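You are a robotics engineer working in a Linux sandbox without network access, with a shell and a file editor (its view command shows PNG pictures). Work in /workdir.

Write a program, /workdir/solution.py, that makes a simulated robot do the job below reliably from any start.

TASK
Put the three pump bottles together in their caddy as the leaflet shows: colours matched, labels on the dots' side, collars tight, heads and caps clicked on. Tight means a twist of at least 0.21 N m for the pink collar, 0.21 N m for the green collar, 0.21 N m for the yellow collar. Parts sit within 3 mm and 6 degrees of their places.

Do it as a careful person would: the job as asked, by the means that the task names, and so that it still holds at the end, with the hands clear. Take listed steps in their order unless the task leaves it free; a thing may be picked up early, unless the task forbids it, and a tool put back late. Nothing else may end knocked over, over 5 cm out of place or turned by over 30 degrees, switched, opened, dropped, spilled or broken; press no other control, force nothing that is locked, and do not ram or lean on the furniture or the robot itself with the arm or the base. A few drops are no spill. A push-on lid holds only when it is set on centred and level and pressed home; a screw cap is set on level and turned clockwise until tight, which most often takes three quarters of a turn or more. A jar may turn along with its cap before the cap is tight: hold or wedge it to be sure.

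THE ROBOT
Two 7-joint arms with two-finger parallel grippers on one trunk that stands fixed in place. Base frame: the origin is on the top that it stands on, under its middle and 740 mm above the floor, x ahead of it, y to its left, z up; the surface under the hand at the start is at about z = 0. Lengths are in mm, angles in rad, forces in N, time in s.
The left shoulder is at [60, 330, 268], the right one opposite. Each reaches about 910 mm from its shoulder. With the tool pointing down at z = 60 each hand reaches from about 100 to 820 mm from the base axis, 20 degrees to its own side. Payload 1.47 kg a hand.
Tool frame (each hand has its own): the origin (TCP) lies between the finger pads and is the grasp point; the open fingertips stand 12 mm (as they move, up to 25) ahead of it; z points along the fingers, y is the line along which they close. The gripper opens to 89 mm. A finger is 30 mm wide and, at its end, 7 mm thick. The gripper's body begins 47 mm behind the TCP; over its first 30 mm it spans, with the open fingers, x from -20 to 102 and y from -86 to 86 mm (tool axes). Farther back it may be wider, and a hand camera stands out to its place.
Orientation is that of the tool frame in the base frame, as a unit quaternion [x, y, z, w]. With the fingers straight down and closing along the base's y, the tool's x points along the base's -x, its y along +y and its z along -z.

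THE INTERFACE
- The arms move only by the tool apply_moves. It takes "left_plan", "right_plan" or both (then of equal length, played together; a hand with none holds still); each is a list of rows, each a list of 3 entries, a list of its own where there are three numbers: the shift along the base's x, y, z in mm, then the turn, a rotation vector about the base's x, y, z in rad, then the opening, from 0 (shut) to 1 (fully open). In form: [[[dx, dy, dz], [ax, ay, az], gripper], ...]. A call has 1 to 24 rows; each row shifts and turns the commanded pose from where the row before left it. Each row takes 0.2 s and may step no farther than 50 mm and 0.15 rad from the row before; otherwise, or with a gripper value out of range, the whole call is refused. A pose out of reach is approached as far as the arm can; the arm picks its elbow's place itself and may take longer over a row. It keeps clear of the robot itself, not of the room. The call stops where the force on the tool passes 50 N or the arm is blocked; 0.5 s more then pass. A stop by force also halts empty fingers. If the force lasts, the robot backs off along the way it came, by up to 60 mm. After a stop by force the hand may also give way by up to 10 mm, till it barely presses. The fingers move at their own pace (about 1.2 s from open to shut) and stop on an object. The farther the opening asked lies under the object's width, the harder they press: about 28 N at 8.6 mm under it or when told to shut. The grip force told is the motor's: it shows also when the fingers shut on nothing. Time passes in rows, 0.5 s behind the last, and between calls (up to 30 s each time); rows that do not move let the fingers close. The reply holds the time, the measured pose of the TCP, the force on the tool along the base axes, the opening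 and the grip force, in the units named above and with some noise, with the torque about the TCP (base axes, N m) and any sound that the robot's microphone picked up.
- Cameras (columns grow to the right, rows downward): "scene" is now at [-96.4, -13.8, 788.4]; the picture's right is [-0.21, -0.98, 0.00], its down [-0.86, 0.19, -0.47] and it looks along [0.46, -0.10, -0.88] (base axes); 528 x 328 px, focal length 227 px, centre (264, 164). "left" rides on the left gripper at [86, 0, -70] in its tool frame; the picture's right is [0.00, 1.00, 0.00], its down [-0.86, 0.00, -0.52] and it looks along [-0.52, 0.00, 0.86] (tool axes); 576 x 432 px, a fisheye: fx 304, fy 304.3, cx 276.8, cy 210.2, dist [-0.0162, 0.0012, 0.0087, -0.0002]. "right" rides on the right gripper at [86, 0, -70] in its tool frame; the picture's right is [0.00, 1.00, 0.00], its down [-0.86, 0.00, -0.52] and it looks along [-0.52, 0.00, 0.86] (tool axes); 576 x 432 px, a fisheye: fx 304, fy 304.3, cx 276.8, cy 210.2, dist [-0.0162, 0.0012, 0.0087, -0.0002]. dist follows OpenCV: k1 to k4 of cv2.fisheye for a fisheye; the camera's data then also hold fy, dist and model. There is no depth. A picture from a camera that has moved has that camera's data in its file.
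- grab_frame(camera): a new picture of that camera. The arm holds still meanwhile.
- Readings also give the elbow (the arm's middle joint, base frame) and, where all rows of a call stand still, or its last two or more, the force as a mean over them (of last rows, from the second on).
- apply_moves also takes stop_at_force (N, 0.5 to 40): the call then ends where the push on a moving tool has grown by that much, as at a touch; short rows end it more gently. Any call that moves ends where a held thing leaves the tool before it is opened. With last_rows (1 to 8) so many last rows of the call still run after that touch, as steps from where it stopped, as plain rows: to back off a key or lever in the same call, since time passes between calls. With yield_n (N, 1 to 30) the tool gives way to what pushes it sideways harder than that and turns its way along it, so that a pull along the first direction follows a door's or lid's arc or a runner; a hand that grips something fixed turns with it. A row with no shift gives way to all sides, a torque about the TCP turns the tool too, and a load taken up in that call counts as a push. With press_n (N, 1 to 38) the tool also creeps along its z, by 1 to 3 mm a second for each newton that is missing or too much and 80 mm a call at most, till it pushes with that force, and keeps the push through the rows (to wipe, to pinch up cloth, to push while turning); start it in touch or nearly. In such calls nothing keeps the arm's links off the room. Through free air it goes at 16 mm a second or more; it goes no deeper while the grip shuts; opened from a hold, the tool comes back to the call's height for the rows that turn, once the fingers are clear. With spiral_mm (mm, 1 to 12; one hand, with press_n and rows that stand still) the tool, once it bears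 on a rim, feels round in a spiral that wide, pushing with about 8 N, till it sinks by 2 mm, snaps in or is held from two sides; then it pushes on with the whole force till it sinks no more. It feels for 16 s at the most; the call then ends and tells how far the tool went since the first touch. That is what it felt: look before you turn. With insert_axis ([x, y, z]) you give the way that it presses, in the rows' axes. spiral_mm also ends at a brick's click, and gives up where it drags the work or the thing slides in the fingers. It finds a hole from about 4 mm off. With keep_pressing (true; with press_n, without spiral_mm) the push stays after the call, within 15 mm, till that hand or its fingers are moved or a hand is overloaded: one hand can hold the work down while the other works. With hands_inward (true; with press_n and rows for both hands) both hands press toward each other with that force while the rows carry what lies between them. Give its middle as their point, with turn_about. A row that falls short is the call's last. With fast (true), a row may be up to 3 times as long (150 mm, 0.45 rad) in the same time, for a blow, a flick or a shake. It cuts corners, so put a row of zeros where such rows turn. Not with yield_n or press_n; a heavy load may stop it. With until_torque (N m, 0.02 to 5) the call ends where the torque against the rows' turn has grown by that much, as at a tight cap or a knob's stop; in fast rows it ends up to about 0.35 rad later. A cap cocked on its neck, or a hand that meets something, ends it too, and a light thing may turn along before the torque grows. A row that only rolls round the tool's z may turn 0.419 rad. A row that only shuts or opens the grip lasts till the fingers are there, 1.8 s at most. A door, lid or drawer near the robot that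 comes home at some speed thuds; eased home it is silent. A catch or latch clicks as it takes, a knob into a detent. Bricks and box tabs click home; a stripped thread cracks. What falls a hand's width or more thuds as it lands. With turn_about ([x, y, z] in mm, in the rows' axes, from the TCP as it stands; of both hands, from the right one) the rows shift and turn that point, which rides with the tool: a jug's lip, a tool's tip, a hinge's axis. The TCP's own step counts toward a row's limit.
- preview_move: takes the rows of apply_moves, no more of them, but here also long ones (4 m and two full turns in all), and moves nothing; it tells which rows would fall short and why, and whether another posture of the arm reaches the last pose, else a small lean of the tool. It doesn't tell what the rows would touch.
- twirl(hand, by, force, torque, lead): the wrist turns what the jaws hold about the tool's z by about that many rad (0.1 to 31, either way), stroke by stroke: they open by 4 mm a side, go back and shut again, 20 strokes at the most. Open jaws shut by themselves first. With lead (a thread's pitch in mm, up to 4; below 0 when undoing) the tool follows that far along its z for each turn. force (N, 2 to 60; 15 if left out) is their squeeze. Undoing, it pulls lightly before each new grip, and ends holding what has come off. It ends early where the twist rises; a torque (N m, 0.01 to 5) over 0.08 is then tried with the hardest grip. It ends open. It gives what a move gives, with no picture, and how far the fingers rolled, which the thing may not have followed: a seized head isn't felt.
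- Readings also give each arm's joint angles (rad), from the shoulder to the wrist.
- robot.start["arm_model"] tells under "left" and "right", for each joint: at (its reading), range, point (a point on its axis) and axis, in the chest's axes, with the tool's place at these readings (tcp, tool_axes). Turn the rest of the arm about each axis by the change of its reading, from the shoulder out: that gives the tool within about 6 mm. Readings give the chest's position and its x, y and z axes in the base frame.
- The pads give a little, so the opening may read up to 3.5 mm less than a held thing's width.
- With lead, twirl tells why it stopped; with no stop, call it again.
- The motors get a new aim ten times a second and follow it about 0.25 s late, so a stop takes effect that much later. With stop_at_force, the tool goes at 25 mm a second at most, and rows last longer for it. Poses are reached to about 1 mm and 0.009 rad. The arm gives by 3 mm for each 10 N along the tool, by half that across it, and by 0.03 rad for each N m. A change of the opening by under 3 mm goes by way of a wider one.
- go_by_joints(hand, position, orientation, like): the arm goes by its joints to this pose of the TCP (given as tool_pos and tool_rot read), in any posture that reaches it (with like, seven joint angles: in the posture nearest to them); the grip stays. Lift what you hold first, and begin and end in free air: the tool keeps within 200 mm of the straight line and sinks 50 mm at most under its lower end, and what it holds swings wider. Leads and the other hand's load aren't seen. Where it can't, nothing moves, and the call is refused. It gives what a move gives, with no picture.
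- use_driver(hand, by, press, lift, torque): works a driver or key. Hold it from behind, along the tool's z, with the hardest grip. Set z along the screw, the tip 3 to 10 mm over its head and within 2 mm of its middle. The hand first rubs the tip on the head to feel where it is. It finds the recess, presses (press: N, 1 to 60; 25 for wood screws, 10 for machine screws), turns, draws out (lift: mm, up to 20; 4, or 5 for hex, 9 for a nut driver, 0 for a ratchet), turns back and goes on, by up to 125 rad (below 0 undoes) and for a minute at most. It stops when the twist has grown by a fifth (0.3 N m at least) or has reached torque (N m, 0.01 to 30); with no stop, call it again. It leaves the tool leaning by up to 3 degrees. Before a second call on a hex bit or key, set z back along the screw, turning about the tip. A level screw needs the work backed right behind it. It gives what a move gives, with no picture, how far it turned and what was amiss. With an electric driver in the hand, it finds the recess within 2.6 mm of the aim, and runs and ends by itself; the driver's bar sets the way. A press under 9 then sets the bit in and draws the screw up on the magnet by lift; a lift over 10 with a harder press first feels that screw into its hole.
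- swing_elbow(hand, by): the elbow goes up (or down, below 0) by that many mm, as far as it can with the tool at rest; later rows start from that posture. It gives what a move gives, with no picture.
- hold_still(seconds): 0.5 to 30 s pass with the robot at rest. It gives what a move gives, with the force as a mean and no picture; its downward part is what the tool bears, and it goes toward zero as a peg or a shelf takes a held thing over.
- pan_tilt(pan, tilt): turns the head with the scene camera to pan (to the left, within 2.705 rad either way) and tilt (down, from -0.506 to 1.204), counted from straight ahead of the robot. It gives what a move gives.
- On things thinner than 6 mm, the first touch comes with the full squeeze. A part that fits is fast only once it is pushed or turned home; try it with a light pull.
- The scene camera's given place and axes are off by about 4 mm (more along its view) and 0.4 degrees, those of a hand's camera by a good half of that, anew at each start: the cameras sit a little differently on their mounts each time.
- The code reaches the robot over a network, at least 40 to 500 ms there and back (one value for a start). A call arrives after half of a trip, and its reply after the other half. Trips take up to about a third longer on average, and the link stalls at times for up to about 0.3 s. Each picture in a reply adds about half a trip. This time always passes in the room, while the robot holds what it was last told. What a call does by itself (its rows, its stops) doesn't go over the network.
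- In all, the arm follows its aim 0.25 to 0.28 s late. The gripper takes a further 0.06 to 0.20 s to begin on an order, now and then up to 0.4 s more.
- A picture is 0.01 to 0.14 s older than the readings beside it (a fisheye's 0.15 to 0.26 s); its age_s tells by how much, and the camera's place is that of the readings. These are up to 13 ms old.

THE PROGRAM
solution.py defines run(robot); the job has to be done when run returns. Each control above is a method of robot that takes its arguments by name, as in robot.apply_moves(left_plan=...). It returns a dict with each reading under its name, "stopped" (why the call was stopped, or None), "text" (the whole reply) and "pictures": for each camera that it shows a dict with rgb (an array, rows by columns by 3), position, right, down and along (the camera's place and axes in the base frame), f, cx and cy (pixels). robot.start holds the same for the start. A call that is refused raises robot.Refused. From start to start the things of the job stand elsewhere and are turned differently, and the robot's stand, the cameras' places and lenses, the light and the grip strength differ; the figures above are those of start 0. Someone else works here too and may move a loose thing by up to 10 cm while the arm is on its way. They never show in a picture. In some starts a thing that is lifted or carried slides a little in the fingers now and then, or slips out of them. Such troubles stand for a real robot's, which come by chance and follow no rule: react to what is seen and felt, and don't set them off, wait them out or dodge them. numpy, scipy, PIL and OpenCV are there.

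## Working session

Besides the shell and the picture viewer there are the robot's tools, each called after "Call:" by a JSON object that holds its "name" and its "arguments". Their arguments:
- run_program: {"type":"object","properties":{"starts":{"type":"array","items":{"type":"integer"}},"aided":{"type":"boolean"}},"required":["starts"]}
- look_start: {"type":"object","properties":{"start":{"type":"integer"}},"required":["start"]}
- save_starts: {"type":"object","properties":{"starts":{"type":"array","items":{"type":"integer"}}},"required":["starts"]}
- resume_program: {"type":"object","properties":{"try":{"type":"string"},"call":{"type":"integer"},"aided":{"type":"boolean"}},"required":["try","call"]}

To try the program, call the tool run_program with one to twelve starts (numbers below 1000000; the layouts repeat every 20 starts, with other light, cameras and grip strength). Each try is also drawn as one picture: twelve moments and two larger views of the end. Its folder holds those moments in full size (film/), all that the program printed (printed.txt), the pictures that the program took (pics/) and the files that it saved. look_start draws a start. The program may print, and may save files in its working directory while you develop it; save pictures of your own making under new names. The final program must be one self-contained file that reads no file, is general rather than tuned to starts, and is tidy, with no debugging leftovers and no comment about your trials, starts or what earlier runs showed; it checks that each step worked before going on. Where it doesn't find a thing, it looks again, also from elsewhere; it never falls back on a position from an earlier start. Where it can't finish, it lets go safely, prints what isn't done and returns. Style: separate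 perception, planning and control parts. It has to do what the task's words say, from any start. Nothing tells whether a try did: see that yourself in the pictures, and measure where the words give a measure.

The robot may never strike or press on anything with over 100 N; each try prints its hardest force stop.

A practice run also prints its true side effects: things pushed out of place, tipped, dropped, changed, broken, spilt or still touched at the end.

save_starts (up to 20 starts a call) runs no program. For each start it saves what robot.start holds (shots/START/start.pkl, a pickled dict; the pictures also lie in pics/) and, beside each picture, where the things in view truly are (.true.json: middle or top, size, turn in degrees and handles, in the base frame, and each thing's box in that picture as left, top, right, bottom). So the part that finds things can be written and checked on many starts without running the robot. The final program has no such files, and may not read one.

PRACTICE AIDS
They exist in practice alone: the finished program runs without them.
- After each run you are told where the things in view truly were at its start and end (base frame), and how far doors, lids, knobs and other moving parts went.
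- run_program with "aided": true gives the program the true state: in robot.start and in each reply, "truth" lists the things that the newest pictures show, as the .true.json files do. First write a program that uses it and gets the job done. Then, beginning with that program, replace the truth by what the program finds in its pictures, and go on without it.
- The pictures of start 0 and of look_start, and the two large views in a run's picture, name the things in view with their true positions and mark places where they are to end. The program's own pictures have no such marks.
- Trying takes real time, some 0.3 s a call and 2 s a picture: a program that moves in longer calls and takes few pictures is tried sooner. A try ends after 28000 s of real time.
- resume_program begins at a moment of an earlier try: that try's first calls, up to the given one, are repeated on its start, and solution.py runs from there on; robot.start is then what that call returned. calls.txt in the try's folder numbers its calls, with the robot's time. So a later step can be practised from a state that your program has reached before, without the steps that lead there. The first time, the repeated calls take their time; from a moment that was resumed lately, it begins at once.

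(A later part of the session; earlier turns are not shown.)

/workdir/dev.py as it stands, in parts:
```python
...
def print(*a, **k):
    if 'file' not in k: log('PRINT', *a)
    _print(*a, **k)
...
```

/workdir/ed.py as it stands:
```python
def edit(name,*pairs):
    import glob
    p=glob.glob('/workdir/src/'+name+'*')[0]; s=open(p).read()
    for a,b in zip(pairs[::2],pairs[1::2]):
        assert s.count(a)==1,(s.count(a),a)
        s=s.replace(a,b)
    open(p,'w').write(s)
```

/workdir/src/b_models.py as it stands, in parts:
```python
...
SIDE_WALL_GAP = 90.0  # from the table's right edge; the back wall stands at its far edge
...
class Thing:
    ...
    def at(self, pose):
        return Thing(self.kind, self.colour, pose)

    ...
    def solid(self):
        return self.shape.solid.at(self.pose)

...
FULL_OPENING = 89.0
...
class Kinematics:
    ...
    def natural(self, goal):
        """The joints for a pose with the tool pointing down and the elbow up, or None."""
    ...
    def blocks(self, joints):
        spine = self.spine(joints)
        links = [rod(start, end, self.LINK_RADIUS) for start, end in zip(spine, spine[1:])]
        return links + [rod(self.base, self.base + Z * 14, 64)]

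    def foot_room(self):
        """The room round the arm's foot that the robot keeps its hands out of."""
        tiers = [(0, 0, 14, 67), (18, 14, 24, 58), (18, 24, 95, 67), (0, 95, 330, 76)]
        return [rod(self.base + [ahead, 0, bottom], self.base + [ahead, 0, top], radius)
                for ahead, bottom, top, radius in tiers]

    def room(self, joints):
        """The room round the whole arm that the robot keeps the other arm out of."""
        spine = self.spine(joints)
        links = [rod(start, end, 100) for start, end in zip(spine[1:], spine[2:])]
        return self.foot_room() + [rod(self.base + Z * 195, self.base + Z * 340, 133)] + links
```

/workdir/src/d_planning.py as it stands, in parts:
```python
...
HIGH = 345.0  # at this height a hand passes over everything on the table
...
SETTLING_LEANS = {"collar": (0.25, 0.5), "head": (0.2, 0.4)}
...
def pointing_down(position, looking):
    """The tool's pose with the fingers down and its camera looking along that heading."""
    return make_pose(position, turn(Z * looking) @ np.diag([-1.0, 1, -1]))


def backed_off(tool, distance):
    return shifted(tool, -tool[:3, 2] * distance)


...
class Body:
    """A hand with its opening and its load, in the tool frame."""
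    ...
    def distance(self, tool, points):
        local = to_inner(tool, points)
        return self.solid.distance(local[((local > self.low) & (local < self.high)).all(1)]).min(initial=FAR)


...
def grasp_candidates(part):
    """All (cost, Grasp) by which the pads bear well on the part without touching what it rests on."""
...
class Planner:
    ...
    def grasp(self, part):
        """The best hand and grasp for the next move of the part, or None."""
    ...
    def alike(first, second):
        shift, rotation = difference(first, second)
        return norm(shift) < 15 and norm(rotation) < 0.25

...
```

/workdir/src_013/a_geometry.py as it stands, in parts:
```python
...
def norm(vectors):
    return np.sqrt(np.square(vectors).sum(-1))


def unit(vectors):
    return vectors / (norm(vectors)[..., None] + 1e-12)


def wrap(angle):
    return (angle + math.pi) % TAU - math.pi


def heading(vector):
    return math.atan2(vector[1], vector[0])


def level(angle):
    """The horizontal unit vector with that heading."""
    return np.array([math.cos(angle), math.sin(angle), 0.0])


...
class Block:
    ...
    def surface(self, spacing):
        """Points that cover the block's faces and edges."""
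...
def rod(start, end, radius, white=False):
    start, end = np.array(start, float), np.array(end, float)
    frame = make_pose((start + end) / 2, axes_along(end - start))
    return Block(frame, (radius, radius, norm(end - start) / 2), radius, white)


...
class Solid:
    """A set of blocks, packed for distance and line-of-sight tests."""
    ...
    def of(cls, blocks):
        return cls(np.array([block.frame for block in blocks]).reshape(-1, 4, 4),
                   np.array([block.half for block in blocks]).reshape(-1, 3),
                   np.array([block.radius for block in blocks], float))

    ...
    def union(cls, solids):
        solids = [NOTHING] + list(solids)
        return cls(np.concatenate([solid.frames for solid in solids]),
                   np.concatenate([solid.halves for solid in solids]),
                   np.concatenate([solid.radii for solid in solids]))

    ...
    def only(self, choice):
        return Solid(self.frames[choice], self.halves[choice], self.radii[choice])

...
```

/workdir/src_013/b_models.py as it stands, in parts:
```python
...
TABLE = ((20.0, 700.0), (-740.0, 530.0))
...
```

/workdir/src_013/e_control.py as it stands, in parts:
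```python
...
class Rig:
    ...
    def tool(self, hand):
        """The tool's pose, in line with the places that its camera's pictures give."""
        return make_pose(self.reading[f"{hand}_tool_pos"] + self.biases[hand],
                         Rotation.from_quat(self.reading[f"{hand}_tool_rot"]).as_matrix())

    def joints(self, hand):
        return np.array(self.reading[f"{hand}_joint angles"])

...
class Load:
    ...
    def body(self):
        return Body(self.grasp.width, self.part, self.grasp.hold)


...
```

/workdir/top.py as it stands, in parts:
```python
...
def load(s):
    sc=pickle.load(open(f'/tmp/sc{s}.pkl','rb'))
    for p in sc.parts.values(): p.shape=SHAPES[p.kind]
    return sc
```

```bash
cd /workdir && python3 - <<'E'
from ed import edit
edit('d_',
'''        return Solid.of(blocks), np.vstack([block.corners for block in blocks])
''','''        return Solid.of(blocks), np.vstack([block.surface(27) for block in blocks] + [block.corners for block in blocks])
''',
'''        self.robot = Solid.union([other_arm, Solid.of(arm.blocks(arm.zero)).only([0, -1])])
''','''        self.robot = Solid.union([other_arm, Solid.of(arm.foot_room())])
        self.back_wall, self.side_wall = scene.walls()
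''',
'''        gap = min(body.distance(tool, cloud), 3 * probes[:, 2].min())
        near = self.robot.only(norm(self.robot.frames[:, :3, 3] - tool[:3, 3]) < norm(self.robot.halves) + 290)
        gap = min(gap, near.distance(probes).min() - 8)
''','''        near = self.robot.only(norm(self.robot.frames[:, :3, 3] - (low + high) / 2)
                               < norm(self.robot.halves) + norm(high - low) / 2)
        gap = min(body.distance(tool, cloud), 3 * probes[:, 2].min(), self.wall_gap(probes),
                  near.distance(probes).min())
''',
'''    def gap(self, tool, body):
''','''    def wall_gap(self, points):
        return min(self.back_wall - points[:, 0].max(), points[:, 1].min() - self.side_wall)

    def gap(self, tool, body):
''',
'''abs(joints[5]) < 0.12 or joints[3] < 0.55:''','''abs(joints[5]) < 0.12 or not 0.55 < joints[3] < 3:''',
'''        if self.tall.distance(points).min() < room or body.distance(tool, points[:7]) < 0:
''','''        if min(self.tall.distance(points).min(), self.wall_gap(points)) < room or body.distance(tool, points[:7]) < 0:
''',
'''        """The pose high over the table from which the hand comes down to the goal."""
        outward = (backed_off(goal, 120)[:3, 3] - self.arm.base) * [1, 1, 0]
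        position = self.arm.base + unit(outward) * np.clip(norm(outward), 210, 540) + Z * HIGH
        return pointing_down(position, heading(goal[:3, 1]) - math.pi / 2)
''','''        """The pose high over the table from which the hand comes down to the goal.

        Between two such poses the arm can swing by its joints without meeting anything.
        """
        base = self.arm.base
        outward, side = backed_off(goal, 120)[:3, 3] - base, math.copysign(1, base[1])
        bearing = side * np.clip(side * heading(outward), -1.15, 1.5)
        position = base + level(bearing) * np.clip(norm(outward[:2]), 230, min(540, self.back_wall - base[0] - 125))
        position[1] = max(position[1], self.side_wall + 140)
        roll = wrap(heading(goal[:3, 1]) - math.pi / 2 - heading(outward))
        return pointing_down(position + Z * HIGH, heading(position - base) + math.copysign(max(abs(roll), 0.4), roll))
''',
'''    slant = 0.55 if part.kind == "bottle" and tilt < 0.3 else 0.01
    ends = [(6 * abs(pitch), None)] if abs(pitch) < slant else []
''','''    slant = 0.55 if part.kind == "bottle" and tilt < 0.3 else 0.01
    steady = tilt < 0.04 or part.kind not in SETTLING_LEANS
    ends = [(6 * abs(pitch), None)] if abs(pitch) < slant and steady else []
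''',
'''abs(frame[1, 1]) > 0.55:''','''abs(frame[1, 1]) > 0.4:''',
'''        self.parked = {hand: Solid.union([Solid.of(arm.blocks(arm.natural(self.parks[hand]))),
                                          Body(FULL_OPENING).solid.at(self.parks[hand])])
                       for hand, arm in arms.items()}
        self.failures = []
''','''        self.parked = {hand: Solid.union([Solid.of(arm.room(arm.natural(self.parks[hand]))),
                                          Body(FULL_OPENING).solid.at(self.parks[hand])])
                       for hand, arm in arms.items()}
        self.columns = Solid.of([rod(arm.base, arm.base + Z * 320, arm.LINK_RADIUS) for arm in arms.values()])
        self.failures = []  # the hand and the tool's pose of each grasp that came to nothing
''',
'''(520, 330, 2.2)''','''(460, 330, 2.2)''',
'''        blockers = Solid.union([space.robot] + [thing.solid for thing in things])''',
'''        blockers = Solid.union([self.columns] + [thing.solid for thing in things])''',
'''        (near, far), (right, left) = TABLE
        reaches = np.array([norm(grid - arm.base) for arm in self.arms.values()])
        grid = grid[(reaches.min(0) > 215) & (reaches.min(0) < 520) & (grid[:, 0] > near + 110)
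                    & (grid[:, 0] < far - 100) & (grid[:, 1] > right + 100) & (grid[:, 1] < left - 100)]
''','''        reach = np.min([norm(grid - arm.base) for arm in self.arms.values()], 0)
        grid = grid[(reach > 215) & (reach < 520) & (grid[:, 0] > 60) & (grid[:, 0] < self.scene.walls()[0] - 150)]
''',
'''    def grasp(self, part):
        """The best hand and grasp for the next move of the part, or None."""
''','''    def grasp(self, part, aside=False):
        """The best hand and grasp for the next move of the part, or for putting it aside; or None."""
''',
'''            return cost + 4 * sum(self.alike(tool, failed) for failed in self.failures), (hand, grasp)

        options = [(cost + ranges[hand] / 600, (hand, grasp)) for cost, grasp in grasp_candidates(part) for hand in spaces]
''','''            cost += sum(4 * self.alike(tool, failed) + (norm(failed[:3, 3] - tool[:3, 3]) < 40)
                        for failed_hand, failed in self.failures if failed_hand == hand)
            return cost, (hand, grasp)

        options = [(cost + ranges[hand] / 600, (hand, grasp)) for cost, grasp in grasp_candidates(part)
                   for hand in spaces if not (aside and grasp.attitude is None)]
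''')
edit('c_',
'''    def things(self, without=()):''','''    def walls(self):
        """The x of the back wall and the y of the side wall, on the safe side."""
        return self.table[1, 0] - 8, self.table[0, 1] - SIDE_WALL_GAP + 8

    def things(self, without=()):''')
E
python3 - <<'E'
import json
for s in (3,5):
    for t in json.load(open(f'/workdir/shots/{s}/pics/000_scene.true.json'))['things']: print({k:v for k,v in t.items() if k!='box'})
E
```

```text
{'name': 'bottle caddy', 'centre': [317.0, -128.0, 20.0], 'size': [228.0, 76.0, 40.0], 'yaw': 42.0, 'tilt': 0, 'foot_top_z': [0.0, 40.0]}
{'name': 'pink bottle', 'centre': [317.0, 199.0, 61.0], 'size': [46.0, 46.0, 106.0], 'yaw': -22.0, 'tilt': 0, 'foot_top_z': [8.0, 114.0]}
{'name': 'pink pump', 'centre': [397.0, -513.0, 83.0], 'size': [21.0, 21.0, 125.0], 'yaw': -83.0, 'tilt': 0, 'foot_top_z': [20.0, 145.0]}
{'name': 'green bottle', 'centre': [337.0, 358.0, 53.0], 'size': [46.0, 46.0, 106.0], 'yaw': -162.0, 'tilt': 0, 'foot_top_z': [0.0, 106.0]}
{'name': 'green pump', 'centre': [380.0, -374.0, 83.0], 'size': [21.0, 21.0, 125.0], 'yaw': -83.0, 'tilt': 0, 'foot_top_z': [20.0, 145.0]}
{'name': 'yellow bottle', 'centre': [385.0, 65.0, 61.0], 'size': [46.0, 46.0, 106.0], 'yaw': -33.0, 'tilt': 0, 'foot_top_z': [8.0, 114.0]}
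{'name': 'yellow pump', 'centre': [389.0, -443.0, 83.0], 'size': [21.0, 21.0, 125.0], 'yaw': -83.0, 'tilt': 0, 'foot_top_z': [20.0, 145.0]}
{'name': 'pink collar', 'centre': [293.0, -510.0, 17.0], 'size': [31.0, 31.0, 18.0], 'yaw': -152.0, 'tilt': 0, 'foot_top_z': [8.0, 26.0]}
{'name': 'pink pump head', 'centre': [175.0, -369.0, 16.0], 'size': [17.0, 23.0, 15.0], 'yaw': -90.0, 'tilt': 0, 'foot_top_z': [8.0, 23.0]}
{'name': 'pink travel cap', 'centre': [92.0, 9.0, 32.0], 'size': [39.0, 39.0, 64.0], 'yaw': 16.0, 'tilt': 0, 'foot_top_z': [0.0, 64.0]}
{'name': 'green collar', 'centre': [282.0, -354.0, 17.0], 'size': [31.0, 31.0, 18.0], 'yaw': 27.0, 'tilt': 0, 'foot_top_z': [8.0, 26.0]}
{'name': 'green pump head', 'centre': [165.0, -496.0, 7.0], 'size': [17.0, 23.0, 15.0], 'yaw': -69.0, 'tilt': 90, 'foot_top_z': [-6.0, 20.0]}
{'name': 'green travel cap', 'centre': [335.0, 297.0, 36.0], 'size': [39.0, 39.0, 64.0], 'yaw': 91.0, 'tilt': 45, 'foot_top_z': [0.0, 73.0]}
{'name': 'yellow collar', 'centre': [311.0, -287.0, 9.0], 'size': [31.0, 31.0, 18.0], 'yaw': 103.0, 'tilt': 0, 'foot_top_z': [0.0, 18.0]}
{'name': 'yellow pump head', 'centre': [164.0, -221.0, 8.0], 'size': [17.0, 23.0, 15.0], 'yaw': -118.0, 'tilt': 0, 'foot_top_z': [0.0, 15.0]}
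{'name': 'yellow travel cap', 'centre': [301.0, 84.0, 40.0], 'size': [39.0, 39.0, 64.0], 'yaw': -168.0, 'tilt': 0, 'foot_top_z': [8.0, 72.0]}
{'name': 'bottle caddy', 'centre': [183.0, -105.0, 20.0], 'size': [228.0, 76.0, 40.0], 'yaw': -16.0, 'tilt': 0, 'foot_top_z': [0.0, 40.0]}
{'name': 'pink bottle', 'centre': [174.0, 313.0, 61.0], 'size': [46.0, 46.0, 106.0], 'yaw': 130.0, 'tilt': 0, 'foot_top_z': [8.0, 114.0]}
{'name': 'pink pump', 'centre': [363.0, -410.0, 83.0], 'size': [21.0, 21.0, 125.0], 'yaw': -90.0, 'tilt': 0, 'foot_top_z': [20.0, 145.0]}
{'name': 'green bottle', 'centre': [85.0, 161.0, 53.0], 'size': [46.0, 46.0, 106.0], 'yaw': -118.0, 'tilt': 0, 'foot_top_z': [0.0, 106.0]}
{'name': 'green pump', 'centre': [363.0, -270.0, 83.0], 'size': [21.0, 21.0, 125.0], 'yaw': -90.0, 'tilt': 0, 'foot_top_z': [20.0, 145.0]}
{'name': 'yellow bottle', 'centre': [370.0, 411.0, 23.0], 'size': [46.0, 46.0, 106.0], 'yaw': -59.0, 'tilt': 90, 'foot_top_z': [0.0, 46.0]}
{'name': 'yellow pump', 'centre': [363.0, -340.0, 83.0], 'size': [21.0, 21.0, 125.0], 'yaw': -90.0, 'tilt': 0, 'foot_top_z': [20.0, 145.0]}
{'name': 'pink collar', 'centre': [95.0, -418.0, 9.0], 'size': [31.0, 31.0, 18.0], 'yaw': -11.0, 'tilt': 0, 'foot_top_z': [0.0, 18.0]}
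{'name': 'pink pump head', 'centre': [68.0, -225.0, 8.0], 'size': [17.0, 23.0, 15.0], 'yaw': -95.0, 'tilt': 0, 'foot_top_z': [0.0, 15.0]}
{'name': 'pink travel cap', 'centre': [255.0, 31.0, 32.0], 'size': [39.0, 39.0, 64.0], 'yaw': 154.0, 'tilt': 0, 'foot_top_z': [0.0, 64.0]}
{'name': 'green collar', 'centre': [305.0, -331.0, 17.0], 'size': [31.0, 31.0, 18.0], 'yaw': -3.0, 'tilt': 0, 'foot_top_z': [8.0, 26.0]}
{'name': 'green pump head', 'centre': [303.0, -261.0, 16.0], 'size': [17.0, 23.0, 15.0], 'yaw': -103.0, 'tilt': 0, 'foot_top_z': [8.0, 23.0]}
{'name': 'green travel cap', 'centre': [353.0, 61.0, 32.0], 'size': [39.0, 39.0, 64.0], 'yaw': 78.0, 'tilt': 0, 'foot_top_z': [0.0, 64.0]}
{'name': 'yellow collar', 'centre': [192.0, -398.0, 17.0], 'size': [31.0, 31.0, 18.0], 'yaw': -63.0, 'tilt': 0, 'foot_top_z': [8.0, 26.0]}
{'name': 'yellow pump head', 'centre': [140.0, -211.0, 7.0], 'size': [17.0, 23.0, 15.0], 'yaw': -136.0, 'tilt': 90, 'foot_top_z': [-6.0, 20.0]}
{'name': 'yellow travel cap', 'centre': [96.0, 14.0, 32.0], 'size': [39.0, 39.0, 64.0], 'yaw': 36.0, 'tilt': 0, 'foot_top_z': [0.0, 64.0]}
```

```bash
cd /workdir && for s in 100 101 102 103 104 105 106 107; do grep -h "twirl" runs/013_start$s/calls.log | sed "s/.*'fingers rolled': \([0-9.]*\).*/\1/" | tr '\n' ' '; done; echo; grep -h "twirl" runs/00[5-9]*/calls.log runs/012*/calls.log 2>/dev/null | sed "s/.*'fingers rolled': \([0-9.]*\).*/\1/" | tr '\n' ' '; grep -h "feel.*snap\|feel 12\|feel 15" runs/013_*/log.txt | cut -c1-100 | head -40
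```

```text
12.566 6.737 12.566 6.458 12.566 6.493 12.566 6.109 12.566 6.44 12.566 6.545 12.566 6.528 12.566 6.44 12.566 6.597 12.566 6.528 12.566 6.231 12.566 6.685 
1312s #656   feel 12.0 free h-0.6 off [0.9 1.2] snap
1357s #686   feel 12.0 free h-1.9 off [1.  1.3] snap
1727s #880   feel 15.0 free h-1.9 off [ 0.7 -1.2] snap
1471s #687   feel 12.0 free h-0.4 off [-0.   0.9] snap
1524s #719   feel 12.0 free h-0.2 off [1.  1.1] snap
1578s #755   feel 15.0 free h-1.0 off [0.4 1. ] snap
974s #511   feel 12.0 free h0.0 off [2.1 1.7] snap
1002s #514   feel 12.0 free h0.9 off [0.5 1.2] snap
1048s #544   feel 12.0 free h0.9 off [1.3 0.1] 
1050s #545   feel 12.0 free h-1.5 off [0.9 0.4] snap
1119s #588   feel 15.0 free h-0.4 off [ 0.8 -0.5] snap
1207s #646   feel 15.0 free h-0.6 off [ 0.5 -1.2] snap
1290s #656   feel 12.0 free h-0.1 off [ 0.4 -0.4] snap
1466s #756   feel 15.0 free h-0.1 off [ 0.5 -0.8] 
1468s #757   feel 15.0 free h-1.1 off [ 0.4 -1.2] snap
```

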